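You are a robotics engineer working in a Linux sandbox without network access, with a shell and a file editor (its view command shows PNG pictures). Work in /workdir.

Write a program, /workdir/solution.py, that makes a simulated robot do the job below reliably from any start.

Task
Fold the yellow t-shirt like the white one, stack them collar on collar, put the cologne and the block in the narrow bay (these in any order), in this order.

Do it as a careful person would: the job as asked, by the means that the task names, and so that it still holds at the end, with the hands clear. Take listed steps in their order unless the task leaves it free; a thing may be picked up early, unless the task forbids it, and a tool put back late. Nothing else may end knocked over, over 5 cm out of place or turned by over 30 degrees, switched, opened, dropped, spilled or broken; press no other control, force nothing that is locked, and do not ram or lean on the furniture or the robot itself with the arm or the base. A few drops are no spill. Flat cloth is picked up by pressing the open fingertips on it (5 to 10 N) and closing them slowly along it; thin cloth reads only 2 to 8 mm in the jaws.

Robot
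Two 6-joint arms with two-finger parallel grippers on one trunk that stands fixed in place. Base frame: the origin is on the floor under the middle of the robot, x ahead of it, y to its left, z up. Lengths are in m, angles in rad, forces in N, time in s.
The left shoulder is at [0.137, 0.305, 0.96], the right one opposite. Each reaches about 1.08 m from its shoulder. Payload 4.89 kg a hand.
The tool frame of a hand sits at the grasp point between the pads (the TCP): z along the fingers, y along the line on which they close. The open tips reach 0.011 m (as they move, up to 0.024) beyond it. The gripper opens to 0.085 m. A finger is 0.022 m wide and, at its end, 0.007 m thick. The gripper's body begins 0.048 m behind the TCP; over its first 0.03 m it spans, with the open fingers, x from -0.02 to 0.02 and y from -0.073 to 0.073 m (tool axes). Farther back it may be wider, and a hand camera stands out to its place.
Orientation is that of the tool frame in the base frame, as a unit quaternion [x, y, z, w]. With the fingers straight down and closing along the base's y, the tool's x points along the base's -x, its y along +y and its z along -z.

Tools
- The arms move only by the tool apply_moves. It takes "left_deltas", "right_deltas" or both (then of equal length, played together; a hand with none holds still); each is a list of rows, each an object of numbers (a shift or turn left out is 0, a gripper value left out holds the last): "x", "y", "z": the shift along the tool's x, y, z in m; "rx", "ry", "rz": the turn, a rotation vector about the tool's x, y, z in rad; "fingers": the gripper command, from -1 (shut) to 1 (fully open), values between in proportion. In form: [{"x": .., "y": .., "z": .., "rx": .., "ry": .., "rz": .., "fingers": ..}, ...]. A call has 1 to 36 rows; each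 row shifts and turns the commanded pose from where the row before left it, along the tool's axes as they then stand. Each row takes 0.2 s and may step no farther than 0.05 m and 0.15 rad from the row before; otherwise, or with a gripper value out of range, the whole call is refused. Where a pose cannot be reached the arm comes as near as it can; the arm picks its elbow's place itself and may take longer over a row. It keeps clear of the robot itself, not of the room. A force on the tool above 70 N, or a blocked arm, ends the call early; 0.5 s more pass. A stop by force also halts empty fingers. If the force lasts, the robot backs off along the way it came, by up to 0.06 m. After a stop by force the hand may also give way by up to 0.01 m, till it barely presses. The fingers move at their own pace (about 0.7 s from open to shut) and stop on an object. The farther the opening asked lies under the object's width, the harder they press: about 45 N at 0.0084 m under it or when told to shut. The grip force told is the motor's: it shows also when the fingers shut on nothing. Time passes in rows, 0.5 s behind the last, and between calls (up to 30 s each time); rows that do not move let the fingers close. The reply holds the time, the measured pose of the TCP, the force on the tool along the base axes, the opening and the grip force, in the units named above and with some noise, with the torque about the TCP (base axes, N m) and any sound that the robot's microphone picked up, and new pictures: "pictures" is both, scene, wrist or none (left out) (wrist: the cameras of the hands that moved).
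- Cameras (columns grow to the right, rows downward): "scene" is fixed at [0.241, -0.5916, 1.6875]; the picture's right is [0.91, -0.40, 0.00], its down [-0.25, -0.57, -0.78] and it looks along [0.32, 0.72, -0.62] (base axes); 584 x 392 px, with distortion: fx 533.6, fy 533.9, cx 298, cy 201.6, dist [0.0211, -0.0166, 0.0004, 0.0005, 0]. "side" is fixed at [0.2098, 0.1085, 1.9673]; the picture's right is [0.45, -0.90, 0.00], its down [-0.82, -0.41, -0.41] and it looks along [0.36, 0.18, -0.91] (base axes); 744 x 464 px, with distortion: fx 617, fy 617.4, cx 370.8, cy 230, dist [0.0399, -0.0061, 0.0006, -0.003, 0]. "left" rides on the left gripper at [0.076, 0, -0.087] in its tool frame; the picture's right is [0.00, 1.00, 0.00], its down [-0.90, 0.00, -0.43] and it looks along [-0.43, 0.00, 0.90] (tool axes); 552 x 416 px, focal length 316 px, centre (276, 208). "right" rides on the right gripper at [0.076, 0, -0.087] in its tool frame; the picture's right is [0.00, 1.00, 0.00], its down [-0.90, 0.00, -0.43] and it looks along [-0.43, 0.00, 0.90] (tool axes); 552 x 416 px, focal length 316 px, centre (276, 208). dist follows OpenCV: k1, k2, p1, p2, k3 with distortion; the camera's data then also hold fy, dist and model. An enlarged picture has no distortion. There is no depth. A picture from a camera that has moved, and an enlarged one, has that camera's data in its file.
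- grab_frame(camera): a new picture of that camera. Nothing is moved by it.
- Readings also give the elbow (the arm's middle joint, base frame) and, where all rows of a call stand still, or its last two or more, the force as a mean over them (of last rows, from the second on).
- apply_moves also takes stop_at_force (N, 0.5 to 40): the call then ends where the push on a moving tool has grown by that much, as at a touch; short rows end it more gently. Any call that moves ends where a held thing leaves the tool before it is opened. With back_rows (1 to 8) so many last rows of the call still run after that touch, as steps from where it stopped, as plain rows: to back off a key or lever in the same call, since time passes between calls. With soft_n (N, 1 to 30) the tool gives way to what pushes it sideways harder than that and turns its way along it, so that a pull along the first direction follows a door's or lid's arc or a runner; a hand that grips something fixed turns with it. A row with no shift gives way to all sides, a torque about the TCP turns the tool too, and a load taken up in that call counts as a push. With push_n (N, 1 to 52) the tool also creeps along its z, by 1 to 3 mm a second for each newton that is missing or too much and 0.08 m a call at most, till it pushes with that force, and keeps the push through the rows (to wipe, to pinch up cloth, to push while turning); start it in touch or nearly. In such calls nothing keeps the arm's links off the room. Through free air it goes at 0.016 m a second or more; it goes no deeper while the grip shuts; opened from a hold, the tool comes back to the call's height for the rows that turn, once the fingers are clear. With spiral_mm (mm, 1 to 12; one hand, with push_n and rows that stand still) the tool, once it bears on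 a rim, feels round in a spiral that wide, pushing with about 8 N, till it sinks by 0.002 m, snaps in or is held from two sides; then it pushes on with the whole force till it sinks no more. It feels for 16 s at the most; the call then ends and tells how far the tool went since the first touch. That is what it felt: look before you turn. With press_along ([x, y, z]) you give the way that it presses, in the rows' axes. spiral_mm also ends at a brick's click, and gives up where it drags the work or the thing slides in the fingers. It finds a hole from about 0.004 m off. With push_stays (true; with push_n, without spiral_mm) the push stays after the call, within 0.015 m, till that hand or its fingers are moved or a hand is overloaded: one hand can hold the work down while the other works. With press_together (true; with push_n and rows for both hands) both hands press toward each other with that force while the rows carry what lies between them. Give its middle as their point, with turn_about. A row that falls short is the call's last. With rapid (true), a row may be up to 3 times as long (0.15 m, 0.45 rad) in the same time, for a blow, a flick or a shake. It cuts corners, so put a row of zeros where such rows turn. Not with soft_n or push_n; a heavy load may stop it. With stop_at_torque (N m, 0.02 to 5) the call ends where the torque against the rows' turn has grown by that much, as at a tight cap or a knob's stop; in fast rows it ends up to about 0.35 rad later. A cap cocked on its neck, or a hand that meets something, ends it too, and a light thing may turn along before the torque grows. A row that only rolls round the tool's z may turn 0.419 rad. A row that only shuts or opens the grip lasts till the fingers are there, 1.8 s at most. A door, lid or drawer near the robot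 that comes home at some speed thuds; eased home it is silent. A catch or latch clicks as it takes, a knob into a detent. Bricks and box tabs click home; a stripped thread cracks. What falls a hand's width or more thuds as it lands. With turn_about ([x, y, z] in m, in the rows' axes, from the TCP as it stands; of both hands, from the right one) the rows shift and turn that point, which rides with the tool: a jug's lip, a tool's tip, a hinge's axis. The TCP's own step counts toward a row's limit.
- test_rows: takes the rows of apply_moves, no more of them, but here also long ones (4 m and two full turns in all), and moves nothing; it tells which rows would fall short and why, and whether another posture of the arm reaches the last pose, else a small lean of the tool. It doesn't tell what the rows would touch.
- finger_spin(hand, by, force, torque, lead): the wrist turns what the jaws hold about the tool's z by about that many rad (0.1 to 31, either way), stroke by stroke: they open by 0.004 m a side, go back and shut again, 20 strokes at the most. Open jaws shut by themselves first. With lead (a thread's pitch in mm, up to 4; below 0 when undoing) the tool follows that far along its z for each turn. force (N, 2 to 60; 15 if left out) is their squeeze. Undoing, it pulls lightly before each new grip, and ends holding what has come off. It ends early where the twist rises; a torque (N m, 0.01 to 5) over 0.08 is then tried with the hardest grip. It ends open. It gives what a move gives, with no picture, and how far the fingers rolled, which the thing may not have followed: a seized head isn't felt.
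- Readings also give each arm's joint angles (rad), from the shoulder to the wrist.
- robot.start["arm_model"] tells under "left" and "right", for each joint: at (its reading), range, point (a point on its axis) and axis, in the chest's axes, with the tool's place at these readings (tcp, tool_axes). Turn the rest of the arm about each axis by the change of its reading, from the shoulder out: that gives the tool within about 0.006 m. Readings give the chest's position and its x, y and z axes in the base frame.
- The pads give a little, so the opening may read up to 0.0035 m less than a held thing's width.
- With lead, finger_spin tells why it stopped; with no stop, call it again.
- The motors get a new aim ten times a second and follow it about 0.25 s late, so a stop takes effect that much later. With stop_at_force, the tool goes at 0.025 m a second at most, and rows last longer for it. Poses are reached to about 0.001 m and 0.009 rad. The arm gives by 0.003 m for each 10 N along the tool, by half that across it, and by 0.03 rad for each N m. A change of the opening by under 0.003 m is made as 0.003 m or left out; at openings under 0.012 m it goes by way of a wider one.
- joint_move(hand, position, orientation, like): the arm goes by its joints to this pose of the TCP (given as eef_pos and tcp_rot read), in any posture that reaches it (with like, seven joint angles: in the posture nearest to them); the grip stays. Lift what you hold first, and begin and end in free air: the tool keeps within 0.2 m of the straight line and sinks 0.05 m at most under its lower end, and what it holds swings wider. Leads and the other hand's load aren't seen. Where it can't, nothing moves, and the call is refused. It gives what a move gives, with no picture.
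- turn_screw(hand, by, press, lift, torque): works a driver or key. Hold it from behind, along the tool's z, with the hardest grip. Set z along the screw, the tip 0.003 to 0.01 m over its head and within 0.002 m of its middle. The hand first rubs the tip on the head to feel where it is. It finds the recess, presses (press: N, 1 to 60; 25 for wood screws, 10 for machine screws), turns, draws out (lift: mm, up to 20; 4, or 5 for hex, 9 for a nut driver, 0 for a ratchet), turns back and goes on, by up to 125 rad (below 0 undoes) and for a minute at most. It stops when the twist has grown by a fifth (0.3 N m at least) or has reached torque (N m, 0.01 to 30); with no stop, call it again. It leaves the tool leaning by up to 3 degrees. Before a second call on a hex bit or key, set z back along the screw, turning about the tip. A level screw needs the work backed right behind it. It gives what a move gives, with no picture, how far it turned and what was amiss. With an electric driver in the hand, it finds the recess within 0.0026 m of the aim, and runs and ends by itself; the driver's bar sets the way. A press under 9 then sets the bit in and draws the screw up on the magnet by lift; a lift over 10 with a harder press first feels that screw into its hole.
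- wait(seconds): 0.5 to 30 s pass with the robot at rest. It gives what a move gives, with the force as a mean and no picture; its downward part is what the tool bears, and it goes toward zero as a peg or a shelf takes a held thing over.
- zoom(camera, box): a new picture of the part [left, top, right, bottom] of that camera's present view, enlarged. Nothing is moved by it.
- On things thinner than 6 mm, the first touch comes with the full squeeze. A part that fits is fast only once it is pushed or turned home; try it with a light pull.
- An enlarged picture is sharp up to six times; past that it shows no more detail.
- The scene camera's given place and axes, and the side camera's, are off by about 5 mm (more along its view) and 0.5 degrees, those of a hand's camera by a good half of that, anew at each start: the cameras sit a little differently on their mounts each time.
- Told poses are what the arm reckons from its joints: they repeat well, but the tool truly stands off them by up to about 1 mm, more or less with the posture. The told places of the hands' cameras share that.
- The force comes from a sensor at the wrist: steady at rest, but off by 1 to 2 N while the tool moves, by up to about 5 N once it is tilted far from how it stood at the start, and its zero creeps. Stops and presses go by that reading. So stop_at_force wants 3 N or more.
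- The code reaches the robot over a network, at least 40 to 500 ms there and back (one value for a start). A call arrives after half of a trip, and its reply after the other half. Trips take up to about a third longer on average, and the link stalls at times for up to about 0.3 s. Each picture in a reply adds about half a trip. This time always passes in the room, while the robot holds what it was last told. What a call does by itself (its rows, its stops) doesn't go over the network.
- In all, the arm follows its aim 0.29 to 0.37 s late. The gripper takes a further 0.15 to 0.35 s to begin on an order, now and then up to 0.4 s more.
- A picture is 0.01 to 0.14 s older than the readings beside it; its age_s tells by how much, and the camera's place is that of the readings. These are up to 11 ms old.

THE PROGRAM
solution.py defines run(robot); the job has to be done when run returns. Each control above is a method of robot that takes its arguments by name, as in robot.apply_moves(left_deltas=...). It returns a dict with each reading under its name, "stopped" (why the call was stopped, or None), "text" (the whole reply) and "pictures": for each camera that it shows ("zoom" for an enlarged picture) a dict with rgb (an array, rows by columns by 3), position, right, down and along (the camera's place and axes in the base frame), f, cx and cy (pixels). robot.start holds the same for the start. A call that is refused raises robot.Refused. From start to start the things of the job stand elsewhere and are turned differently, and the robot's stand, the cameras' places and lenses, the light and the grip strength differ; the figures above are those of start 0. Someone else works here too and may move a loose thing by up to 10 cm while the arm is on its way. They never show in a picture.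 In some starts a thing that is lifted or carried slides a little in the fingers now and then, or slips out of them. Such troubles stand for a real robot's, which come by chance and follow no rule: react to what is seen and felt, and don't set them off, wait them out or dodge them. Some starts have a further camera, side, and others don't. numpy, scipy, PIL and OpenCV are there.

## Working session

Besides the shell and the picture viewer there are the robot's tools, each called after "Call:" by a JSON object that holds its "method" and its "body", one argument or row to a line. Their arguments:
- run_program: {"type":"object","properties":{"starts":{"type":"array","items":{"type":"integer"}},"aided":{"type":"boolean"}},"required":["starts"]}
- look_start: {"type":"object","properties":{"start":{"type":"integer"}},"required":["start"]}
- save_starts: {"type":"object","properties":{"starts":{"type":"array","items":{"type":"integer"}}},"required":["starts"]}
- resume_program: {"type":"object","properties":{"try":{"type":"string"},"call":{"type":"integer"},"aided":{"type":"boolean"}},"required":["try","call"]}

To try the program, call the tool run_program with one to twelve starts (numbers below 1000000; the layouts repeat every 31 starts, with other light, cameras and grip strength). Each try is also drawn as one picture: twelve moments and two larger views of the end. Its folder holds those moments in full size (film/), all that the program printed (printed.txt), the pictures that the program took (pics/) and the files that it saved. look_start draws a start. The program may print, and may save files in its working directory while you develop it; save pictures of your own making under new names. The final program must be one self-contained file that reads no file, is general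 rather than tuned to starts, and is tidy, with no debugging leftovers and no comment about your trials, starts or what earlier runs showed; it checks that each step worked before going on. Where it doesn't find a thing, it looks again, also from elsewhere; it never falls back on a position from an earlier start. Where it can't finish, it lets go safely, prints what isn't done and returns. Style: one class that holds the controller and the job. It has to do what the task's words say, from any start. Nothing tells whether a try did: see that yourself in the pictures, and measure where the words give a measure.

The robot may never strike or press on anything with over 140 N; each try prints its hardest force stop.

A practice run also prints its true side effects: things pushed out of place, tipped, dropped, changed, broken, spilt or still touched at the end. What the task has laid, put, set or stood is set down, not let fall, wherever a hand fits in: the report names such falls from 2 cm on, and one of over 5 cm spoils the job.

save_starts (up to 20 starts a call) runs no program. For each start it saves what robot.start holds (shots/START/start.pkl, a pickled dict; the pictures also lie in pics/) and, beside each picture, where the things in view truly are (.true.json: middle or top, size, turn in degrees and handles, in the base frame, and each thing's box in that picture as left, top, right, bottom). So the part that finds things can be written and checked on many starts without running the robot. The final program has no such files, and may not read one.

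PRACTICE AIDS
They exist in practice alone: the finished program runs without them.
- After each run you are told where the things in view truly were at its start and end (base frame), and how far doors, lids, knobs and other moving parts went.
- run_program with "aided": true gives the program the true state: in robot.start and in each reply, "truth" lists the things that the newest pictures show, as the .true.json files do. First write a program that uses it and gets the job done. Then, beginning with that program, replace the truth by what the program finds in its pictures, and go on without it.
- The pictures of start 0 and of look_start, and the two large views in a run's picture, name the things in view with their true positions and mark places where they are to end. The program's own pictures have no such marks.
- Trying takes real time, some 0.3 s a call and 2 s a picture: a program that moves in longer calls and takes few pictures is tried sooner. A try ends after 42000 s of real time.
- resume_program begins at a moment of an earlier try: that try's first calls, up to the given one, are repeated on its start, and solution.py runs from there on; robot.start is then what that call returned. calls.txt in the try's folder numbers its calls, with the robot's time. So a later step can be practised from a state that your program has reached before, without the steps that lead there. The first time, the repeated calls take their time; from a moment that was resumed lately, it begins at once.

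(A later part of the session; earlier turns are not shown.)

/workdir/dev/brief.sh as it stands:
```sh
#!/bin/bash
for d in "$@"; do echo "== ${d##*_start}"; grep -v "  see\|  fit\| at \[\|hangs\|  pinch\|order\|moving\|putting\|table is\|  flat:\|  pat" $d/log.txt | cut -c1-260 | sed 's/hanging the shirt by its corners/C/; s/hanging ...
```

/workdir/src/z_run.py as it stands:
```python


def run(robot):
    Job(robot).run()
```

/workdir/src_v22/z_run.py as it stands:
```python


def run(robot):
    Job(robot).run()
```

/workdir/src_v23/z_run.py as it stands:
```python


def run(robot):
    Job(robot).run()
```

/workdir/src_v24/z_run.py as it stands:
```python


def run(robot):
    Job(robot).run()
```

```bash
cd /workdir && dev/brief.sh runs/028_* | grep -v "halved:"; cd dev; python3 t_end.py 320 4 $(for d in ../runs/028_*; do echo $(basename $d)/$(ls $d | grep -o "see[0-9]*" | tail -1); done)
```

```text
== 131
C S F 
   tray 
   W again 
   [2764]   folded: edges 0.31 size 0.36 jutting 0.45 middle 0.00 collar 0.01 chest 2.11
   [2764]   FORCED REDO
   DRAW tray pull C C S S C H S F 
   tray 
   W 
   [7592]   folded: edges 0.28 size 0.15 jutting 0.12 middle 0.01 collar 0.16 chest 0.00
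   tray 
   [7683] STOP stopped in row 30 (left hand): the held thing left the tool; the commanded pose is now the measured one w 24 85
   [7747] the job is done
== 135
tray C S C C S S C LOST 
   [3254]   widths 0.0 4.0 z 0.03 0.01
   S S F 
   W again 
   [5797]   folded: edges 0.57 size 0.73 jutting 0.44 middle 0.47 collar 0.38 chest 0.00
   [5797]   FORCED REDO
   DRAW C LOST 
   [6531]   widths 0.0 4.0 z 0.33 0.33
   C C S H S F 
   W 
   [9105]   folded: edges 0.24 size 0.38 jutting 0.36 middle 0.11 collar 0.07 chest 0.00
   tray 
   [9214] the job is done
== 139
C S F 
   tray 
   W again 
   [2889]   folded: edges 0.63 size 0.75 jutting 0.75 middle 0.79 collar 0.18 chest 0.00
   [2889]   FORCED REDO
   DRAW C C C S H S F 
   tray 
   W 
   [7252]   folded: edges 0.39 size 0.17 jutting 0.29 middle 0.22 collar 0.18 chest 0.00
   tray 
   [7373] the job is done
== 156
C S H F 
   C H S H S F 
   C C S S C F C S F 
   tray 
   W again 
   [9106]   folded: edges 0.33 size 0.36 jutting 0.28 middle 0.28 collar 0.26 chest 0.00
   tray 
   [9223] the job is done
== 158
C S F 
   tray 
   W again 
   [2676]   folded: edges 0.55 size 0.54 jutting 0.43 middle 0.24 collar 0.51 chest 2.30
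   [2676]   FORCED REDO
   DRAW tray C C S F 
   C H S F 
   C S H F 
   tray 
   W 
   [8306]   folded: edges 0.57 size 0.45 jutting 0.29 middle 0.03 collar 0.01 chest 0.00
   tray 
   [8404] the job is done
== 159
C S F 
   W again 
   [3130]   folded: edges 0.47 size 0.67 jutting 0.39 middle 0.08 collar 0.16 chest 0.00
   [3130]   FORCED REDO
   DRAW C C H S F 
   W 
   [7104]   folded: edges 0.41 size 0.35 jutting 0.21 middle 0.21 collar 0.63 chest 0.00
   [7210] the job is done
== 163
C S F 
   tray 
   W again 
   [2828]   folded: edges 0.36 size 0.57 jutting 0.34 middle 0.16 collar 0.19 chest 0.00
   [2828]   FORCED REDO
   DRAW tray C H F 
   tray 
   W 
   [5535]   folded: edges 0.19 size 0.23 jutting 0.11 middle 0.06 collar 0.30 chest 0.00
   tray 
   [5630] STOP stopped in row 17 (left hand): the held thing left the tool; the commanded pose is now the measured one w 24 85
   [5697] the job is done
== 165
pull C pull S H S F 
   tray 
   W again 
   [4180]   folded: edges 0.56 size 0.39 jutting 0.56 middle 0.46 collar 0.20 chest 0.92
   [4180]   FORCED REDO
   DRAW tray C C H S F 
   tray 
   W 
   [7192]   folded: edges 0.42 size 0.19 jutting 0.35 middle 0.24 collar 0.08 chest 0.00
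   tray 
   [7287] the job is done
== 169
C pull S F 
   tray 
   W again 
   [3068]   folded: edges 0.41 size 0.27 jutting 0.43 middle 0.66 collar 0.40 chest 0.00
   [3068]   FORCED REDO
   DRAW tray C C pull H S H S F 
   C H S S F 
   C H S S F 
   C pull S H  F 
    C  pull  S  H  S  H  F 
    tray 
    W 
   [1245]    folded: edges 0.39 size 0.39 jutting 0.17 middle 0.11 collar 0.08 chest 0.00
    tray 
   [1255]  the job is done
== 171
C S H F 
   tray 
   W again 
   [3681]   folded: edges 0.64 size 0.34 jutting 0.25 middle 0.19 collar 0.09 chest 0.00
   [3681]   FORCED REDO
   DRAW tray pull pull C C C pull S F 
   C H F 
   tray 
   W 
   [8673]   folded: edges 0.67 size 0.31 jutting 0.17 middle 0.04 collar 0.13 chest 0.00
   tray 
   [8785] the job is done
== 173
C S F 
   tray 
   W again 
   [2928]   folded: edges 0.26 size 0.25 jutting 0.16 middle 0.24 collar 0.12 chest 0.00
   [2928]   FORCED REDO
   DRAW pull C C C DRAW DRAW C C S H F 
   W 
   [8380]   folded: edges 0.19 size 0.34 jutting 0.29 middle 0.08 collar 0.03 chest 0.00
   tray 
   [8615] the job is done
== 179
C S H S F 
   tray 
   W again 
   [4344]   folded: edges 0.45 size 0.88 jutting 0.49 middle 0.18 collar 0.60 chest 0.00
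   [4344]   FORCED REDO
   DRAW tray C C H S F 
   W 
   [7406]   folded: edges 0.18 size 0.18 jutting 0.23 middle 0.29 collar 0.67 chest 0.00
   [7506] the job is done
028_start131/see20 eye [-0.018  0.011] u [0.002 0.002] v [-0.007 -0.002] [0.229 0.189] top 0.798
028_start135/see22 eye [-0.008  0.02 ] u [-0.007  0.003] v [-0.004  0.004] [0.225 0.186] top 0.801
028_start139/see18 eye [-0.172  0.047] u [0.007 0.009] v [-0.01  -0.004] [0.226 0.188] top 0.794
028_start156/see23 eye [-0.017  0.013] u [-0.008 -0.008] v [0.001 0.008] [0.226 0.189] top 0.804
028_start158/see23 eye [-0.019  0.007] u [-0.003 -0.006] v [0.001 0.014] [0.229 0.189] top 0.801
028_start159/see13 eye [-0.168  0.066] u [0.009 0.   ] v [-0.001  0.004] [0.224 0.185] top 0.797
028_start163/see14 eye [-0.016  0.014] u [-0.001 -0.005] v [0.001 0.004] [0.225 0.187] top 0.801
028_start165/see20 eye [-0.013  0.015] u [0.001 0.006] v [0.005 0.01 ] [0.227 0.189] top 0.804
028_start169/see42 eye [-0.016  0.012] u [ 0.003 -0.004] v [0.006 0.009] [0.229 0.191] top 0.802
028_start171/see23 eye [-0.174  0.045] u [0.015 0.012] v [-0.01  -0.001] [0.227 0.189] top 0.796
028_start173/see21 eye [ 0.018 -0.006] u [-0.003  0.004] v [-0.004 -0.002] [0.224 0.186] top 0.799
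028_start179/see17 eye [-0.177  0.093] u [-0.002 -0.005] v [-0.004  0.002] [0.223 0.185] top 0.797
```

View /workdir/view/a.png

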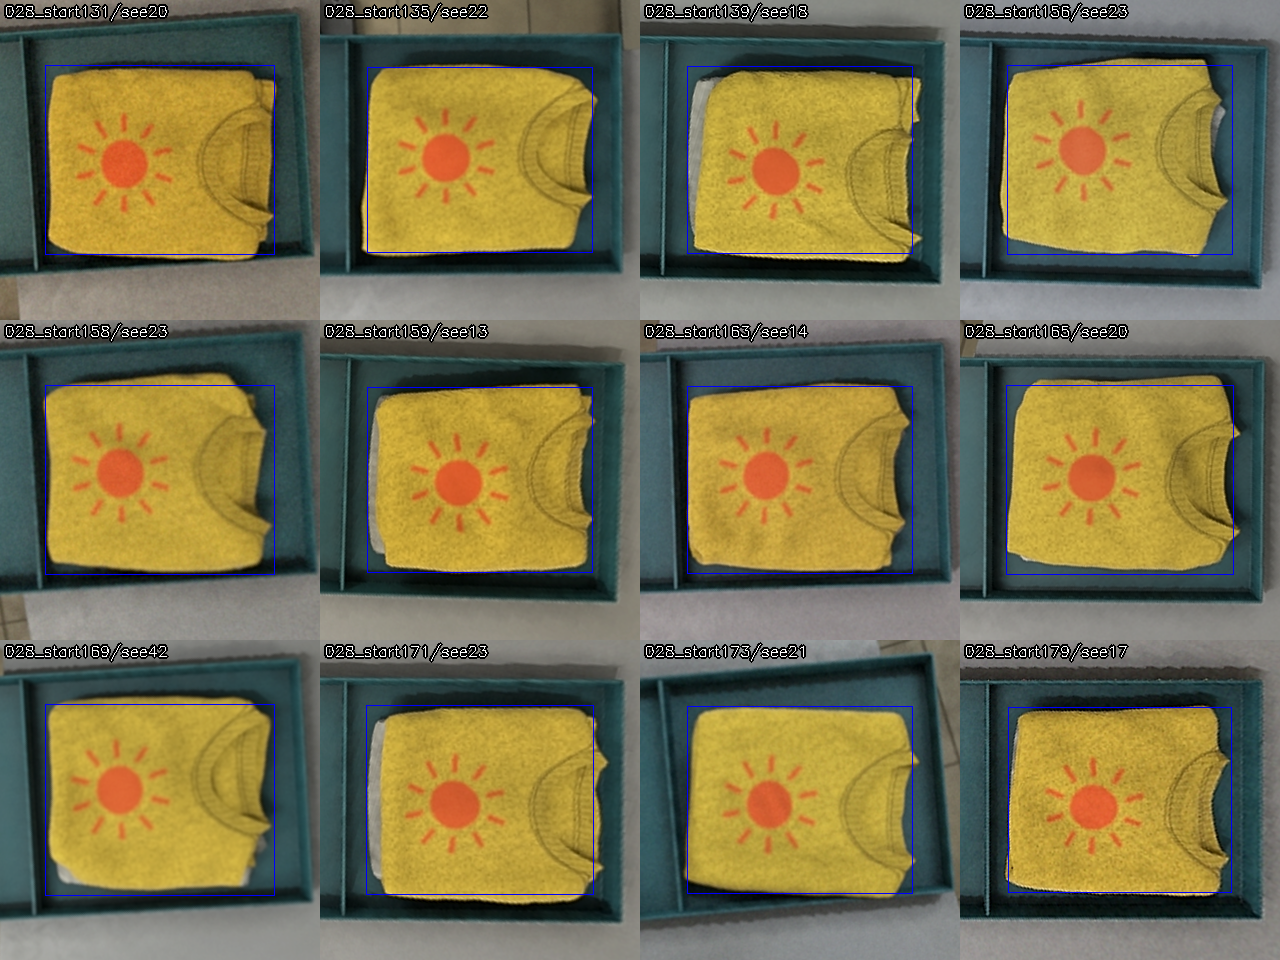

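```bash
cd /workdir && ls && wc -l src/*.py && cat dev/build.sh && grep -n "np.log" src/*.py
```

```text
__pycache__
dev
final_v1.py
pics
runs
shots
solution.py
src
src_v14
src_v15
src_v16
src_v17
src_v18
src_v19
src_v20
src_v21
src_v22
src_v23
src_v24
start0
view
   425 src/a_core.py
   351 src/b_see.py
   375 src/c_things.py
   134 src/ca_tray.py
   494 src/d_cloth.py
    99 src/e_open.py
   167 src/f_fold.py
    76 src/g_job.py
     4 src/z_run.py
  2125 total
#!/bin/bash
# usage: build.sh [dev tail]
cd /workdir; cat src/[a-y]*_*.py ${1:-src/z_run.py} > solution.py; python3 -m py_compile solution.py
src/b_see.py:156:            logs = np.log(cv2.GaussianBlur(rgb, (0, 0), 1.0) + 4)
src/d_cloth.py:41:        light = np.log(np.maximum(rgb[..., :2].sum(-1), 0) + 8)
src/d_cloth.py:49:        red = cv2.GaussianBlur(np.log(np.maximum(rgb[..., 0], 0) + 8), (0, 0), 1.3)
```

```bash
cd /workdir && cat src/a_core.py src/b_see.py
```

```text
"""Fold the yellow t-shirt, stack it on the white one and put cologne and block into the narrow bay."""
import contextlib
import itertools

import cv2
import numpy as np
from scipy import ndimage, optimize, spatial
from scipy.spatial.transform import Rotation

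HANDS = ('left', 'right')
THINGS = ('cologne', 'block')
UP = np.array([0.0, 0.0, 1.0])
TIP = 0.024                      # the shut fingertips reach this far beyond the TCP
OPEN = 0.085
MOST_LEAN, MOST_ROLL = 1.4, 2.75
CAMERA = np.array([0.076, 0.0, -0.087])
FINGERS_DOWN = np.diag([-1.0, 1.0, -1.0])
TRAY_HEIGHT, TRAY_FLOOR, PILE_HEIGHT, STACK_HEIGHT = 0.034, 0.004, 0.022, 0.07
BLOCK_SIDE = 0.04
BOTTLE_RADIUS, BOTTLE_MIDDLE, BOTTLE_HEIGHT = 0.018, 0.033, 0.09
BOTTLE = [(BOTTLE_RADIUS, 0.002), (BOTTLE_RADIUS, 0.056), (0.014, 0.065), (0.0108, 0.068)]     # rings: (radius, height)
LABEL = (0.009, 0.052)
CAP = [BOTTLE[-1], (BOTTLE[-1][0], BOTTLE_HEIGHT)]
MOST_MOVES = 50                  # so many times the shirt is handled before the job is given up
FELL_SHORT = 'a hand fell short'
MAP_STEP = 0.001
STITCH = 0.035                   # how much darker a row of stitches is than the cloth beside it

# Half of the flat shirt's outline (along from the hem, across from the middle), and the edges between its points.
PATTERN = np.array([(0.0, 0.0), (0.0, 0.149), (0.253, 0.152), (0.244, 0.187), (0.331, 0.243), (0.403, 0.135),
                    (0.44, 0.054), (0.427, 0.03), (0.423, 0.0)])
EDGES = ('hem', 'side', 'armpit', 'cuff', 'sleeve', 'shoulder', 'collar', 'collar')
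PRINT = np.array([0.292, 0.0])   # the middle of the print on the front
HALFWAY = 0.22                   # the shirt is folded in two this far from the hem,
CREASE = 0.083                   # and its sides are folded under along lines this far from the middle
SIDE_GRIPS = (0.145, 0.018)      # such a line is held at these distances from the first fold
SIDE_OPENINGS = (0.045, 0.036)   # the jaws' openings there; the wider one has to gather the loose lower half as well
ALL_LAYERS = 0.0055              # the jaws stay at least this far apart when they have gathered both halves
LONGEST = 0.52                   # from a cuff to the far corner of the hem
PLEAT = 0.018                    # a pinch draws this much cloth into the jaws from either side
SHAPES = dict(flat=(PATTERN, EDGES), halved=(np.array([(HALFWAY, 0.0), (HALFWAY, 0.15), *PATTERN[2:]]), ('fold', *EDGES[1:])))
LEVELS = dict(flat=0.006, halved=0.016, folded=0.04)     # heights over the table at which these shapes are mapped

# Ways to hang the shirt between the hands: the likely and the longest span, the length that hangs down, and half
# of the outline that it covers once it is laid down, from the middle between the hands. One of the pairs of places
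# 'next' should then lie within 'reach' of the hands. 'finish' is the end of the way down: (way left, height).
PLAIN_FINISH = [(0.13, 0.17), (0.02, 0.045), (0.0, 0.015)]
CORNER_HOLD = dict(name='corners', span=0.37, longest=0.5, hang=0.31, half=[(0.02, 0.22), (-0.2, 0.2), (-0.3, 0.08)],
                   next=[[(-0.28, -0.05), (-0.28, 0.05)]], reach=1.04, finish=PLAIN_FINISH)
SHOULDER_HOLD = dict(name='shoulders', span=0.28, longest=0.4, hang=0.385, half=(PATTERN[1:7] - [0.38, 0])[::-1],
                     next=[[(-0.175, 0.135), (-0.175, -0.135)]], reach=0.97, finish=PLAIN_FINISH)
HEM_HOLD = dict(name='hem', span=0.23, longest=0.31, hang=0.425, half=[0.015, 0] - PATTERN[1:7] * [1, -1],
                next=[[(-0.19, 0.135), (-0.19, -0.135)]], reach=0.97, finish=PLAIN_FINISH)
HALF_HOLD = dict(name='middle', span=0.27, longest=0.32, hang=0.225,
                 half=[HALFWAY + PLEAT, 0] - SHAPES['halved'][0][1:7] * [1, -1],
                 next=[[(PLEAT - grip, y) for grip in SIDE_GRIPS] for y in (CREASE, -CREASE)], reach=0.97,
                 finish=[(0.13, 0.125), (0.05, 0.05), (0.015, 0.02)])

# The way of the hands over the pile: (across, height). It lays one side down, turns back and ends with the other.
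SIDE_LAY = [(0.085, 0.33), (-0.03, 0.24), (-0.114, 0.195), (-0.073, 0.164), (0.0, 0.07), (0.053, 0.029), (0.069, 0.019)]
# Where the folded shirt is patted: (along, across) from the middle of the pile.
PATS = [(-0.09, 0.068), (-0.09, -0.068), (-0.03, 0.068), (0.04, 0.068), (-0.02, -0.068)]


class Failed(Exception):
    """A step could not be done."""


class Slipped(Exception):
    """A hand has lost its hold on the cloth."""


def unit(v):
    v = np.asarray(v, float)
    return v / np.maximum(np.linalg.norm(v, axis=-1, keepdims=True), 1e-9)


def heading(angle):
    return np.stack([np.cos(angle), np.sin(angle)], -1)


def angle_of(v):
    return np.arctan2(v[..., 1], v[..., 0])


def left_of(v):
    return np.stack([-v[..., 1], v[..., 0]], -1)


def wrap(angle):
    return (angle + np.pi) % (2 * np.pi) - np.pi


def length(v):
    return np.linalg.norm(v, axis=-1)


def at_height(xy, z):
    xy = np.asarray(xy, float)
    return np.concatenate([xy, np.broadcast_to(z, xy.shape[:-1])[..., None]], -1)


def other_than(hand):
    return HANDS[1 - HANDS.index(hand)]


def disc(radius):
    return cv2.getStructuringElement(cv2.MORPH_ELLIPSE, (2 * int(radius) + 1,) * 2)


def morph(mask, operation, radius):
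    return cv2.morphologyEx(mask.astype(np.uint8), operation, disc(radius)) > 0


def largest(mask):
    count, labels, stats, _ = cv2.connectedComponentsWithStats(mask.astype(np.uint8))
    return labels == 1 + np.argmax(stats[1:, cv2.CC_STAT_AREA]) if count > 1 else mask & False


class Job:
    """Controller and job.

    A hand pose is the vector [x, y, z, yaw, lean x, lean y, opening]: the place of the fingertips, the way
    that the hand camera faces, the lean of the fingers away from straight down, and the opening of the jaws.
    """

    def __init__(self, robot):
        self.robot = robot
        self.state = robot.start
        self.arms = {hand: self.measure_arm(hand) for hand in HANDS}
        self.opening = {hand: self.state[hand + '_grip_width'] for hand in HANDS}
        self.baseline = unit(self.arms['left']['base'] - self.arms['right']['base'])[:2]
        self.z = 0.75
        self.table = self.tray = self.pile = self.bay = None
        self.things, self.gains = {}, {}
        self.shirt_at = self.shirt_outline = self.twist = None
        self.tray_home, self.tray_aside, self.tray_drawn = None, None, False
        self.shape, self.holds, self.let_go_at = 'flat', [], []
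        self.moves = self.pulls = self.preparations = 0

    def note(self, text):
        print('%6.1f s: %s' % (self.state['clock'], text), flush=True)

    # ---------------------------------------------------------------- kinematics

    def measure_arm(self, hand):
        """Link lengths and joint ranges from the robot's own arm model."""
        model, joints = self.state['arm_model'][hand], [0, 1, 3, 4, 5, 6]
        point = np.array(model['point'])[joints] + self.state['chest position']
        axis = np.array(model['axis'])[joints]
        tcp = np.array(model['tcp']) + self.state['chest position']
        return dict(base=point[0], side=-np.sign(axis[0][2]), limits=np.array(model['range'])[joints],
                    upper=length(np.cross(point[2] - point[1], axis[1])),
                    fore=length(np.cross(point[3] - point[2], axis[1])),
                    offset=(point[4] - point[0]) @ axis[1], wrist=abs((point[5] - point[4]) @ axis[4]),
                    tool=abs((tcp - point[4]) @ axis[5]))

    @staticmethod
    def frame(pose):
        """TCP position and rotation matrix of one pose or of an array of poses."""
        flat = np.reshape(pose, (-1, 7))
        swing = Rotation.from_rotvec(at_height(-left_of(flat[:, 4:6]), 0.0))
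        turn = (swing * Rotation.from_rotvec(flat[:, 3:4] * UP)).as_matrix() @ FINGERS_DOWN
        turn = turn.reshape(np.shape(pose)[:-1] + (3, 3))
        return pose[..., :3] - TIP * turn[..., 2], turn

    def bearing(self, hand, point):
        return angle_of(np.asarray(point)[..., :2] - self.arms[hand]['base'][:2])

    def distance(self, hand, point):
        return length(np.asarray(point)[..., :2] - self.arms[hand]['base'][:2])

    def neutral(self, hand, point):
        """The yaw at which the wrist is in the middle of its range."""
        return self.bearing(hand, point) - np.arcsin(self.arms[hand]['offset'] / np.maximum(self.distance(hand, point), 0.2))

    def pose(self, hand, point, yaw, tilt=0.0, opening=None):
        """A pose that is tilted about the jaws' line; the yaw is unwound to lie within the wrist's range."""
        middle = self.neutral(hand, point)
        return np.array([*point, middle + wrap(yaw - middle), *(tilt * heading(yaw)),
                         self.opening[hand] if opening is None else opening])

    def now(self, hand):
        """The measured pose of a hand."""
        turn = Rotation.from_quat(self.state[hand + '_tcp_rot'])
        along = turn.apply(UP)
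        lean = unit(along[:2]) * np.arccos(np.clip(-along[2], -1, 1))
        facing = (Rotation.from_rotvec(at_height(left_of(lean), 0.0)) * turn).apply([-1.0, 0, 0])
        point = np.array(self.state[hand + '_eef_pos']) + TIP * along
        rolled = self.neutral(hand, point) + self.arms[hand]['side'] * self.state[hand + '_joint angles'][-1]
        return np.array([*point, rolled + wrap(angle_of(facing) - rolled), *lean, self.opening[hand]])

    def joints(self, hand, pose):
        """Joint angles, spare reach, and the chain shoulder, elbow, wrists, TCP, camera."""
        arm = self.arms[hand]
        tcp, turn = self.frame(pose)
        along, across = turn[..., 2], turn[..., 0]
        centre = tcp - arm['tool'] * along
        radius = np.maximum(self.distance(hand, centre), abs(arm['offset']) + 1e-6)
        azimuth = self.bearing(hand, centre) - np.arcsin(arm['offset'] / radius)
        out, normal = at_height(heading(azimuth), 0.0), at_height(left_of(heading(azimuth)), 0.0)
        hinge = unit(np.cross(along, normal))
        wrist = centre - arm['wrist'] * hinge
        far, high = ((wrist - arm['base']) * out).sum(-1), wrist[..., 2] - arm['base'][2]
        span = np.hypot(far, high)
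        upper, fore = arm['upper'], arm['fore']
        bend = np.arccos(np.clip((span ** 2 - upper ** 2 - fore ** 2) / (2 * upper * fore), -1, 1))
        lift = np.arctan2(far, high) - np.arctan2(fore * np.sin(bend), upper + fore * np.cos(bend))
        pitch = lift + bend - np.arctan2((hinge * out).sum(-1), hinge[..., 2]) + np.pi / 2
        roll = np.arctan2((np.cross(hinge, across) * along).sum(-1), -(hinge * across).sum(-1))
        angles = np.stack([-arm['side'] * azimuth, lift, bend, (pitch + 1.3) % (2 * np.pi) - 1.3,
                           np.arccos(np.clip(-arm['side'] * (along * normal).sum(-1), -1, 1)),
                           arm['side'] * roll], -1)
        shoulder = arm['base'] + arm['offset'] * normal
        elbow = arm['base'] + upper * (out * np.sin(lift)[..., None] + UP * np.cos(lift)[..., None])
        chain = [shoulder, elbow + arm['offset'] * normal, elbow, wrist - arm['offset'] * normal, wrist, centre,
                 tcp - 0.05 * along, tcp + turn @ CAMERA]
        return angles, upper + fore - span, np.stack(chain, -2)

    def leeway(self, hand, pose):
        """Spare reach at these poses (-1 where a joint's range or the table is in the way), and whether they keep off the wall."""
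        angles, spare, chain = self.joints(hand, pose)
        limits = self.arms[hand]['limits']
        good = ((angles > limits[:, 0] + 0.12) & (angles < limits[:, 1] - 0.12)).all(-1) & (np.sin(angles[..., 4]) > 0.45)
        good &= abs(pose[..., 3] - self.neutral(hand, pose) - self.arms[hand]['side'] * angles[..., 5]) < 2.0
        good &= (chain[..., 3:6, 2].min(-1) > self.z + 0.125) & (chain[..., 7, 2] > self.z + 0.042) & (length(pose[..., 4:6]) < MOST_LEAN)
        off_wall = not self.table or self.on_table(chain[..., :2])[..., 1].max(-1) < self.table['size'][1] - 0.075
        return np.where(good, spare, -1.0), off_wall

    def feasible(self, hand, pose, least=0.008):
        """Whether the arm reaches these poses and keeps off the table and the wall behind it."""
        spare, off_wall = self.leeway(hand, pose)
        return (spare >= least) & off_wall

    def leaned(self, hand, poses, least=0.008):
        """How far each pose must lean away from the shoulder to be feasible, or else to come nearest to that."""
        amounts = np.arange(0.0, MOST_LEAN, 0.05)
        trials = np.repeat(poses[..., None, :], len(amounts), -2)
        trials[..., 4:6] += heading(self.bearing(hand, poses))[..., None, :] * amounts[:, None]
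        spare, off_wall = self.leeway(hand, trials)
        return amounts[(np.minimum(spare, least) + ((spare >= least) & off_wall)).argmax(-1)]

    def within_reach(self, hand, pose):
        """The pose with as much outward lean as it needs."""
        pose = np.array(pose, float)
        pose[4:6] += heading(self.bearing(hand, pose)) * self.leaned(hand, pose)
        return pose

    def body(self, hand, pose):
        """Points along the links of an arm."""
        chain = self.joints(hand, pose)[2]
        steps = np.linspace(0, 1, 8)[:, None]
        return np.concatenate([chain[..., None, i, :] * (1 - steps) + chain[..., None, i + 1, :] * steps
                               for i in range(chain.shape[-2] - 1)], -2)

    def arm_gap(self, poses):
        """Room between the two arms, less what the robot keeps free round its links, for each pair of poses."""
        one, other = (self.body(hand, poses[hand]) for hand in HANDS)
        radii = np.repeat([0.135, 0.06, 0.065, 0.05, 0.05, 0.045, 0.035], 8)
        return np.min([(length(one[..., i:i + 8, None, :] - other[..., None, :, :]) - radii).min((-1, -2)) - radii[i]
                       for i in range(0, len(radii), 8)], 0)

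    def passes_idle(self, hand, poses):
        """Whether one arm keeps clear of the other one's home."""
        idle = other_than(hand)
        return self.arm_gap({hand: poses, idle: self.home(idle)}) > 0.01

    def keep_apart(self, dense):
        """Lean the hands outward where the arms would come too close: that draws a wrist back and lifts an elbow."""
        need = {hand: np.zeros(len(dense[hand])) for hand in HANDS}

        def with_lean(hand, amounts):
            return dense[hand] + np.pad(heading(self.bearing(hand, dense[hand])) * amounts[:, None], ((0, 0), (4, 1)))

        for _ in range(16):
            now = {hand: with_lean(hand, need[hand]) for hand in HANDS}
            gap = self.arm_gap(now)
            if gap[1:].min(initial=1) >= 0.005:
                break
            gains = []
            for hand in HANDS:
                trial = with_lean(hand, need[hand] + 0.1)
                allowed = self.feasible(hand, trial, 0.0) & (gap < 0.005)
                gains.append((self.arm_gap({**now, hand: trial}) - gap) * allowed)
            for i, hand in enumerate(HANDS):
                need[hand] += 0.1 * ((np.argmax(gains, 0) == i) & (gains[i] > 0.001))
< truncated lines 287-542 >
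...off_axis = np.arctan2(back, h) - tilt - 0.445
        facing = bearing if yaw is None else yaw
        poses = np.zeros((len(options), 7))
        poses[:, 3], poses[:, 4:6], poses[:, 6] = facing, tilt[:, None] * heading(facing), OPEN
        tcp, turn = self.frame(poses)
        poses[:, :3] = at_height(target - back[:, None] * heading(facing), self.z + h) - tcp - turn @ CAMERA
        cost = abs(np.arctan2(back, h)) + 4 * abs(off_axis + 0.16) + 1.5 * (1 - h / height)
        cost[~self.feasible(hand, poses, 0.02) | (self.distance(hand, poses) < 0.3)] = np.inf
        if not np.isfinite(cost.min()):
            raise Failed('no place to look from')
        return poses[cost.argmin()]

    def nearer_hand(self, point):
        return min(HANDS, key=lambda hand: self.distance(hand, point))

    def look(self, target, height=0.5, hand=None):
        hand = hand or self.nearer_hand(target)
        self.travel({hand: self.view_pose(hand, np.asarray(target), height)})
        return self.snap(hand)

    # ---------------------------------------------------------------- the table and what stands on it

    def on_table(self, points):
        """Coordinates along the table's front edge and from there to the wall."""
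        return (np.asarray(points) - self.table['corner']) @ self.table['axes'].T

    def table_margin(self, points):
        inside = self.on_table(points)
        return np.minimum(inside, self.table['size'] - inside).min(-1)

    def fit_table(self, pictures, heap):
        """The rectangle round the heap that best holds the table's colour."""
        step = 0.005
        grid = self.grid(heap, 2.4, step)
        votes, weights = np.zeros(grid.shape[:2]), np.full(grid.shape[:2], 1e-3)
        ring = abs(length(grid - heap) - 0.19) < 0.06
        for picture in pictures:
            rgb, valid = self.rectify(picture, grid, self.z)
            wanted = np.any([self.coloured(rgb, c) for c in ('yellow', 'teal')], 0)
            logs = np.log(cv2.GaussianBlur(rgb, (0, 0), 1.0) + 4)
            tint, light = logs[..., 0] + logs[..., 1] - 2 * logs[..., 2], logs.mean(-1)
            sample = valid & ~morph(wanted, cv2.MORPH_DILATE, 3) & (ring if (ring & valid).sum() > 800 else True)
            sample &= tint < np.percentile(tint[sample], 30) + 0.06
            like = (abs(tint - np.median(tint[sample])) < 0.11) & (abs(light - np.median(light[sample])) < 0.4)
            weight = valid * (picture['f'] / length(at_height(grid, self.z) - picture['position']) / 500) ** 2
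            weight = weight * (4.0 if picture.get('dist') is None else 1.0)
            votes += weight * np.where(like | wanted, 1.0, -1.0)
            weights += weight
        score = (votes / weights - 0.15 * (weights < 2e-3)).astype(np.float32)
        middle = len(score) // 2

        def best_box(angle):
            spin = cv2.getRotationMatrix2D((middle - 0.5, middle - 0.5), -np.degrees(angle), 1)
            turned = cv2.warpAffine(score, spin, score.shape, borderValue=-0.15)
            top, bottom, left, right = middle - 20, middle + 20, middle - 20, middle + 20
            for _ in range(3):
                line = turned[top:bottom].sum(0)
                left, right = middle - 1 - np.cumsum(line[middle - 1::-1]).argmax(), middle + 1 + np.cumsum(line[middle:]).argmax()
                line = turned[:, left:right].sum(1)
                top, bottom = middle - 1 - np.cumsum(line[middle - 1::-1]).argmax(), middle + 1 + np.cumsum(line[middle:]).argmax()
            return turned[top:bottom, left:right].sum(), angle, (left, right, top, bottom)

        angle = max(best_box(a) for a in np.radians(np.arange(-45, 45, 3)))[1]
        _, angle, (left, right, top, bottom) = max(best_box(a) for a in angle + np.radians(np.arange(-2, 2.1, 0.25)))
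        axes = np.array([heading(angle), left_of(heading(angle))])
        size = np.array([right - left, bottom - top]) * step
        centre = heap + np.array([(left + right) / 2 - middle, middle - (top + bottom) / 2]) * step @ axes
        if size[1] > size[0]:
            axes, size = axes[::-1], size[::-1]
        back = axes[1] * np.sign(axes[1] @ centre)
        axes = np.array([-left_of(back), back])
        self.table = dict(corner=centre - size / 2 @ axes, axes=axes, size=size)

    def fit_rectangle(self, grid, mask):
        """Centre, long direction and (length, width) of the smallest rectangle round a mask."""
        corners = self.place_of(grid, cv2.boxPoints(cv2.minAreaRect(np.argwhere(mask)[:, ::-1].astype(np.float32))))
        sides = sorted([corners[1] - corners[0], corners[2] - corners[1]], key=length, reverse=True)
        return dict(centre=corners.mean(0), along=unit(sides[0]), size=length(np.array(sides)))

    @staticmethod
    def within(box, points):
        """Coordinates of points along and across a rectangle, from its centre."""
        return (np.asarray(points) - box['centre']) @ np.array([box['along'], left_of(box['along'])]).T

    def outside(self, box, points):
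        """Distance of points from a rectangle, negative within it."""
        over = abs(self.within(box, points)) - box['size'] / 2
        return length(np.maximum(over, 0)) + np.minimum(over.max(-1), 0)

    def fit_tray(self, picture, near):
        """Find the tray and its narrow bay; false if the picture does not show all of it."""
        grid = self.grid(near, 0.8, 0.001)
        rgb, valid = self.rectify(picture, grid, self.z + TRAY_HEIGHT)
        teal = largest(morph(self.coloured(rgb, 'teal') & valid, cv2.MORPH_OPEN, 4))
        if teal.sum() < 15000:
            return False
        tray = self.fit_rectangle(grid, teal)
        inner = self.outside(tray, grid) < 0
        changed = self.pile and abs(tray['size'] - self.tray['size']).max() > 0.015
        if changed or (inner & ~valid).sum() > 0.06 * inner.sum() or abs(tray['size'][0] / tray['size'][1] - 1.47) > 0.12:
            self.tray = self.tray or tray
            return False
        along, across = np.moveaxis(self.within(tray, grid), -1, 0)
        shirts = inner & (rgb[..., 0] > np.maximum(0.88 * rgb[..., 1], 70))
        known = np.sign(self.tray['along'] @ tray['along']) if self.pile else 0.0
        if along[shirts].sum() + 0.02 * known * (shirts.sum() + 1) < 0:     # the shirts lie at the end away from the bay
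            tray['along'], along = -tray['along'], -along
        strip = teal & (abs(across) < 0.4 * tray['size'][1])
        ticks = np.round((along[strip] + tray['size'][0] / 2) * 1000).astype(int).clip(0)
        profile = np.bincount(ticks, rgb[strip].sum(-1)) / np.maximum(np.bincount(ticks), 1)
        ridge = ndimage.gaussian_filter1d(profile, 1) - ndimage.median_filter(profile, 15)
        divider = (60 + ridge[60:100].argmax()) / 1000
        if self.pile:
            self.pile = self.with_tray(self.pile, tray['centre'], angle_of(tray['along']) - angle_of(self.tray['along']))
        self.tray = tray
        self.bay = dict(centre=tray['centre'] + tray['along'] * (divider - tray['size'][0]) / 2,
                        along=left_of(tray['along']), size=np.array([tray['size'][1] - 0.006, divider - 0.004]))
        return True

    def fit_pile(self, picture):
        """Find the folded white shirt in the tray; its direction 'along' points to its collar."""
        grid = self.grid(self.tray['centre'], 0.5, 0.001)
        rgb, valid = self.rectify(picture, grid, self.z + PILE_HEIGHT)
        inner = (self.outside(self.tray, grid) < -0.008) & valid & ~morph(self.coloured(rgb, 'yellow'), cv2.MORPH_OPEN, 4)
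        bright = inner & (rgb[..., 0] > 0.88 * rgb[..., 1]) & (rgb[..., 0] > 0.55 * np.percentile(rgb[inner][:, 0], 90))
        shirt = ndimage.binary_fill_holes(largest(morph(bright, cv2.MORPH_OPEN, 3)))
        if shirt.sum() < 20000:
            return False
        pile = self.fit_rectangle(grid, shirt)
        along = self.within(pile, grid[shirt])[:, 0]
        rim = pile['size'][0] / 2 - 0.02
        if (along > rim).sum() > (along < -rim).sum():
            pile['along'] = -pile['along']
        self.pile = dict(pile, size=pile['size'] + 0.008)     # its rounded rim is too dark to be seen
        return True

    def silhouette(self, picture, base, rings, axis=UP, count=16, yaw=0.0):
        """Outline in a picture of a solid that is given by its rings (radius, distance from the base)."""
        sideways = np.eye(3)[:2] if axis[2] else np.array([np.cross(axis, UP), UP])
        rim = heading(yaw + (np.arange(count) + 0.5) * 2 * np.pi / count) @ sideways
        points = np.concatenate([base + distance * axis + radius * rim for radius, distance in rings])
        return cv2.convexHull(self.project(picture, points).astype(np.float32))

    @staticmethod
    def overlap(one, other):
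        """The share of two convex outlines that they have in common."""
        common = cv2.intersectConvexConvex(one, other)[0]
        return common / max(cv2.contourArea(one) + cv2.contourArea(other) - common, 1e-6)

    def match_outline(self, pixels, model, place, yaws):
        """(quality, place, yaw) for which a model's outline best matches that of some pixels."""
        hull, fits = cv2.convexHull(pixels.astype(np.float32)), []
        for start in at_height(np.tile(place, (len(yaws), 1)), yaws):
            simplex = start + np.vstack([np.zeros(3), np.diag([0.006, 0.006, 0.25])])
            fits.append(optimize.minimize(lambda v: -self.overlap(hull, model(v[:2], v[2])), start, method='Nelder-Mead',
                                          options=dict(initial_simplex=simplex, xatol=3e-3, fatol=2e-3)))
        fit = min(fits, key=lambda fit: fit.fun)
        return -fit.fun, fit.x[:2], fit.x[2]

    def fit_block(self, picture, pixels, z):
        """The cube that best explains red pixels."""
        rings = [((BLOCK_SIDE - 0.002) / 2 ** 0.5, height) for height in (0.001, BLOCK_SIDE)]
        quality, place, yaw = self.match_outline(
            pixels, lambda place, yaw: self.silhouette(picture, at_height(place, z), rings, UP, 4, yaw),
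            self.unproject(picture, pixels.mean(0), z + 0.028), [0.0, 0.52, 1.05])
        return dict(quality=quality, place=place, yaw=yaw, lying=False)

    def bottle_match(self, picture, pixels, base, axis):
        """How well a bottle that is placed so explains blue pixels; where its label may be, either will do."""
        expected = np.zeros(picture['free'].shape, np.uint8)
        parts = [([(BOTTLE_RADIUS, 0.002), (BOTTLE_RADIUS, LABEL[0])], 2), ([(BOTTLE_RADIUS, height) for height in LABEL], 1),
                 ([(BOTTLE_RADIUS, LABEL[1]), *BOTTLE[1:]], 2), (CAP, 0)]
        for rings, kind in parts[::1 if axis @ (picture['position'] - base) > BOTTLE_MIDDLE else -1]:
            cv2.fillConvexPoly(expected, np.round(self.silhouette(picture, base, rings, axis) * 16).astype(np.int32), kind, shift=4)
        found = expected[pixels[:, 1], pixels[:, 0]]
        return (found == 2).sum() / (((expected == 2) & picture['free']).sum() + (found == 0).sum() + 1)

    def fit_standing(self, picture, pixels, z):
        """The place of the standing bottle that best explains blue pixels."""
        place = self.unproject(picture, pixels.mean(0), z + 0.05)
        for _ in range(3):
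            anchor = self.project(picture, at_height(place, z + 0.06))
            half = int(0.075 * picture['f'] / length(at_height(place, z + 0.06) - picture['position']))
            origin = np.round(anchor) - half
            weights = np.zeros((2 * half + 1,) * 2, np.float32)
            for rings, weight in ((BOTTLE, 1.4), (BOTTLE[1:], 2.0), (CAP, 0.0)):
                outline = self.silhouette(picture, at_height(place, z), rings) - origin
                cv2.fillConvexPoly(weights, np.round(outline * 16).astype(np.int32), weight, shift=4)
            blue = np.zeros_like(weights)
            inside = (pixels - origin)[(abs(pixels - origin - half) <= half).all(1)].astype(int)
            blue[inside[:, 1], inside[:, 0]] = 1
            score = cv2.GaussianBlur(cv2.filter2D(blue, -1, weights, borderType=cv2.BORDER_CONSTANT), (0, 0), 1.0)
            shift = np.array(np.unravel_index(score.argmax(), score.shape))[::-1] - half
            place = self.unproject(picture, anchor + shift, z + 0.06)
        return place

    def fit_cologne(self, picture, pixels, z):
        """The bottle, standing or lying, that best explains blue pixels; a lying one's yaw points to the cap."""
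        def lying(place, yaw):
            return at_height(place - BOTTLE_MIDDLE * heading(yaw), z + BOTTLE_RADIUS), at_height(heading(yaw), 0.0)

        def outline(place, yaw):
            base, axis = lying(place, yaw)
            return self.silhouette(picture, base, BOTTLE, axis)

        place = self.fit_standing(picture, pixels, z)
        fits = [dict(quality=self.bottle_match(picture, pixels, at_height(place, z), UP), place=place, yaw=0.0, lying=False)]
        places = self.unproject(picture, pixels, z + BOTTLE_RADIUS)
        along = angle_of(np.linalg.eigh(np.cov(places.T))[1][:, 1])
        for guess in (along, along + np.pi):
            _, place, yaw = self.match_outline(pixels, outline, places.mean(0), [guess])
            fits.append(dict(quality=self.bottle_match(picture, pixels, *lying(place, yaw)), place=place, yaw=yaw, lying=True))
        return max(fits, key=lambda fit: fit['quality'])

    def fit_thing(self, name, picture):
        """Place and turn of the block or the cologne if a picture shows it well, else None."""
        mask = self.coloured(picture['rgb'], 'red' if name == 'block' else 'blue') & picture['free']
        scale = picture['f'] / (picture['position'][2] - self.z)
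        mask = morph(mask, cv2.MORPH_OPEN, scale * 0.0008)
        count, labels = cv2.connectedComponents(morph(mask, cv2.MORPH_DILATE, scale * (0.012 if name == 'block' else 0.03)).astype(np.uint8))
        labels[~mask] = 0
        fits = []
        for label in 1 + np.argsort(-np.bincount(labels.ravel(), minlength=count)[1:])[:6]:
            pixels = np.argwhere(labels == label)[:, ::-1]
            if not (0.008 * scale) ** 2 < len(pixels) < (0.12 * scale) ** 2:
                continue
            place = self.unproject(picture, pixels.mean(0), self.z + 0.03)
            whole = (pixels.min(0) > 1).all() and (pixels.max(0) < np.array(mask.shape[::-1]) - 2).all()
            in_tray = self.outside(self.tray, place) < 0
            solid = len(pixels) > 0.93 * cv2.contourArea(cv2.convexHull(pixels.astype(np.float32)))
            printed = name == 'block' and (solid or self.outside(self.pile, place) < -0.01)
            if whole and not printed and (in_tray or self.table_margin(place) > -0.02):
                z = self.z + TRAY_FLOOR * in_tray
                fits.append((self.fit_block if name == 'block' else self.fit_cologne)(picture, pixels, z))
        return max((fit for fit in fits if fit['quality'] > (0.62 if name == 'block' else 0.45)), key=lambda fit: fit['quality'], default=None)
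```

```bash
cd /workdir && sed -i 's|logs = np.log(cv2.GaussianBlur(rgb, (0, 0), 1.0) + 4)|logs = np.log(cv2.GaussianBlur(np.maximum(rgb, 0), (0, 0), 1.0) + 4)|' src/b_see.py && sed -n 280,425p src/a_core.py
```

```text
            gains = []
            for hand in HANDS:
                trial = with_lean(hand, need[hand] + 0.1)
                allowed = self.feasible(hand, trial, 0.0) & (gap < 0.005)
                gains.append((self.arm_gap({**now, hand: trial}) - gap) * allowed)
            for i, hand in enumerate(HANDS):
                need[hand] += 0.1 * ((np.argmax(gains, 0) == i) & (gains[i] > 0.001))
        for hand in HANDS:
            spare = np.maximum(MOST_LEAN - length(dense[hand][:, 4:6]), 0)
            dense[hand] = with_lean(hand, np.minimum(self.ramped(need[hand]), spare))

    # ---------------------------------------------------------------- motion

    def read(self, reply):
        if 'left_eef_pos' in reply:
            self.state = reply
        return reply

    def move(self, paths, speed=0.24, rest=0, **options):
        """Play lists of poses (equally many for each hand) and return why the motion was stopped, if it was."""
        ends = {hand: [self.now(hand)] + [np.asarray(p, float) for p in path] for hand, path in paths.items()}
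        dense = {hand: [ends[hand][0]] for hand in paths}
        for leg in range(len(next(iter(paths.values())))):
            count = 1
            for hand in paths:
                a, b = ends[hand][leg:leg + 2]
                count = max(count, length(self.frame(b)[0] - self.frame(a)[0]) / (0.2 * speed),
                            np.hypot(b[3] - a[3], length(b[4:6] - a[4:6])) / 0.135, abs(b[6] - a[6]) / 0.03)
            for hand in paths:
                dense[hand] += list(np.linspace(*ends[hand][leg:leg + 2], int(np.ceil(count - 0.02)) + 1)[1:])
        dense = {hand: self.keep_in_reach(hand, np.array(poses)) for hand, poses in dense.items()}
        if len(dense) == 2:
            self.keep_apart(dense)
        rows, places = self.rows(dense)
        places += places[-1:] * rest
        for first in range(0, len(places), 36):
            batch = {hand + '_deltas': (rows[hand] + [{}] * rest)[first:first + 36] for hand in paths}
            reply = self.read(self.robot.apply_moves(**batch, **options))
            short = any(length(reply[hand + '_eef_pos'] - place) > 0.03 for hand, place in places[:first + 36][-1].items())
            stop = reply['stopped'] or (FELL_SHORT if short else None)
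            for hand in paths:
                told = [(row['fingers'] + 1) / 2 * OPEN for row in batch[hand + '_deltas'] if 'fingers' in row]
                if told and not stop:
                    self.opening[hand] = told[-1]
                elif told:
                    self.opening[hand] = min(self.width(hand), told[-1] if reply[hand + '_finger_force'] > 5 else OPEN)
            if stop:
                return stop
        return None

    def keep_in_reach(self, hand, poses):
        """Add outward lean, smoothly, wherever a path would leave the arm's reach."""
        need = self.ramped(self.leaned(hand, poses, 0.003))
        need = np.minimum(need, np.maximum(MOST_LEAN - length(poses[:, 4:6]), 0))
        poses[:, 4:6] += heading(self.bearing(hand, poses)) * need[:, None]
        return poses

    @staticmethod
    def ramped(need):
        """The least values along a path that cover the needs, change gently and begin at zero."""
        index = np.arange(len(need))
        return np.maximum((need * (index > 0) - 0.06 * abs(index[:, None] - index)).max(1), 0) * (index > 0)

    def rows(self, dense):
        """Rows for apply_moves and the TCPs' places after each; a step that is too long for one row is split."""
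        frames = {hand: self.frame(poses) for hand, poses in dense.items()}
        rows, places = {hand: [] for hand in dense}, []
        for i in range(len(next(iter(dense.values()))) - 1):
            steps = {hand: (tcp[i + 1] - tcp[i], Rotation.from_matrix(turn[i].T @ turn[i + 1]).as_rotvec())
                     for hand, (tcp, turn) in frames.items()}
            parts = max(1, *(int(np.ceil(max(length(s) / 0.0498, length(t) / 0.149))) for s, t in steps.values()))
            places += [{hand: frames[hand][0][i] + shift * (part + 1) / parts for hand, (shift, _) in steps.items()} for part in range(parts)]
            for hand, (shift, turn) in steps.items():
                for part in range(parts):
                    axes = frames[hand][1][i] @ Rotation.from_rotvec(turn * part / parts).as_matrix()
                    values = np.concatenate([axes.T @ shift, turn]) / parts
                    row = dict(zip(('x', 'y', 'z', 'rx', 'ry', 'rz'), map(float, values)))
                    if abs(dense[hand][i + 1, 6] - dense[hand][i, 6]) > 1e-5:
                        row['fingers'] = float(np.clip(2 * dense[hand][i + 1, 6] / OPEN - 1, -1, 1))
                    rows[hand].append(row)
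        return rows, places

    @staticmethod
    def shifted(pose, by=(0, 0, 0), z=None, opening=None):
        pose = np.array(pose, float)
        pose[:len(by)] += by
        if z is not None:
            pose[2] = z
        if opening is not None:
            pose[6] = opening
        return pose

    def route(self, hand, goal, clearance=0.15):
        """Three poses that take a hand up, across and down to its goal."""
        start = self.now(hand)
        level = self.z + clearance
        return [self.within_reach(hand, self.shifted(start, z=level)) if start[2] < level - 0.01 else start,
                self.within_reach(hand, self.shifted(goal, z=level)) if goal[2] < level - 0.01 else goal, goal]

    def home(self, hand):
        base = self.arms[hand]['base']
        return self.pose(hand, [base[0] + 0.36, base[1], self.z + 0.3], 0.0, opening=OPEN)

    def travel(self, goals, clearance=0.15):
        """Take empty hands to their goals through free air, an idle one home first; true if they got there."""
        idle = [hand for hand in HANDS if hand not in goals and not self.holds_cloth(hand)]
        self.go_home(idle)
        for direct in (True, False):
            if not self.move({hand: self.route(hand, goal, clearance) for hand, goal in goals.items()}):
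                return True
            if direct:
                self.go_home([*idle, *goals])
        return False

    def crowding(self, groups):
        """How far the arms close in on each other if the hands go home in these groups, one after the other."""
        poses, gaps = {hand: self.now(hand) for hand in HANDS}, []
        for group in groups:
            ways = {hand: [poses[hand], *self.route(hand, self.home(hand))] for hand in group}
            ways = {hand: np.concatenate([np.linspace(*leg, 25) for leg in zip(way, way[1:])]) for hand, way in ways.items()}
            gaps += list(np.minimum(self.arm_gap({**poses, **ways}), 0.05))
            poses.update({hand: self.home(hand) for hand in group})
        return (np.maximum.accumulate(gaps) - gaps).max()

    def go_home(self, hands):
        """Take hands home, along with a free one that is in their way; an arm that is stuck goes by its joints."""
        away = [hand for hand in HANDS if length((self.now(hand) - self.home(hand))[:6]) > 0.04]
        asked, free = [hand for hand in away if hand in hands], [hand for hand in away if hand in hands or not self.holds_cloth(hand)]
        if not asked:
            return
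        for group in min([[asked], [free], *itertools.permutations([hand] for hand in free)], key=self.crowding):
            if self.move({hand: self.route(hand, self.home(hand)) for hand in group}):
                for hand in sorted(group, key=lambda hand: self.crowding([[hand]])):
                    tcp, turn = self.frame(self.home(hand))
                    with contextlib.suppress(self.robot.Refused):
                        self.read(self.robot.joint_move(hand=hand, position=tcp.tolist(),
                                                        orientation=Rotation.from_matrix(turn).as_quat().tolist(),
                                                        like=list(self.robot.start[hand + '_joint angles'])))

    def touch_down(self, hand, depth, force=5.0):
        """Lower a hand by at most depth; true if it met something."""
        stop = self.move({hand: [self.shifted(self.now(hand), [0, 0, -depth])]}, speed=0.05, stop_at_force=force)
        return stop not in (None, FELL_SHORT)

    def width(self, hand):
        return self.state[hand + '_grip_width']
```

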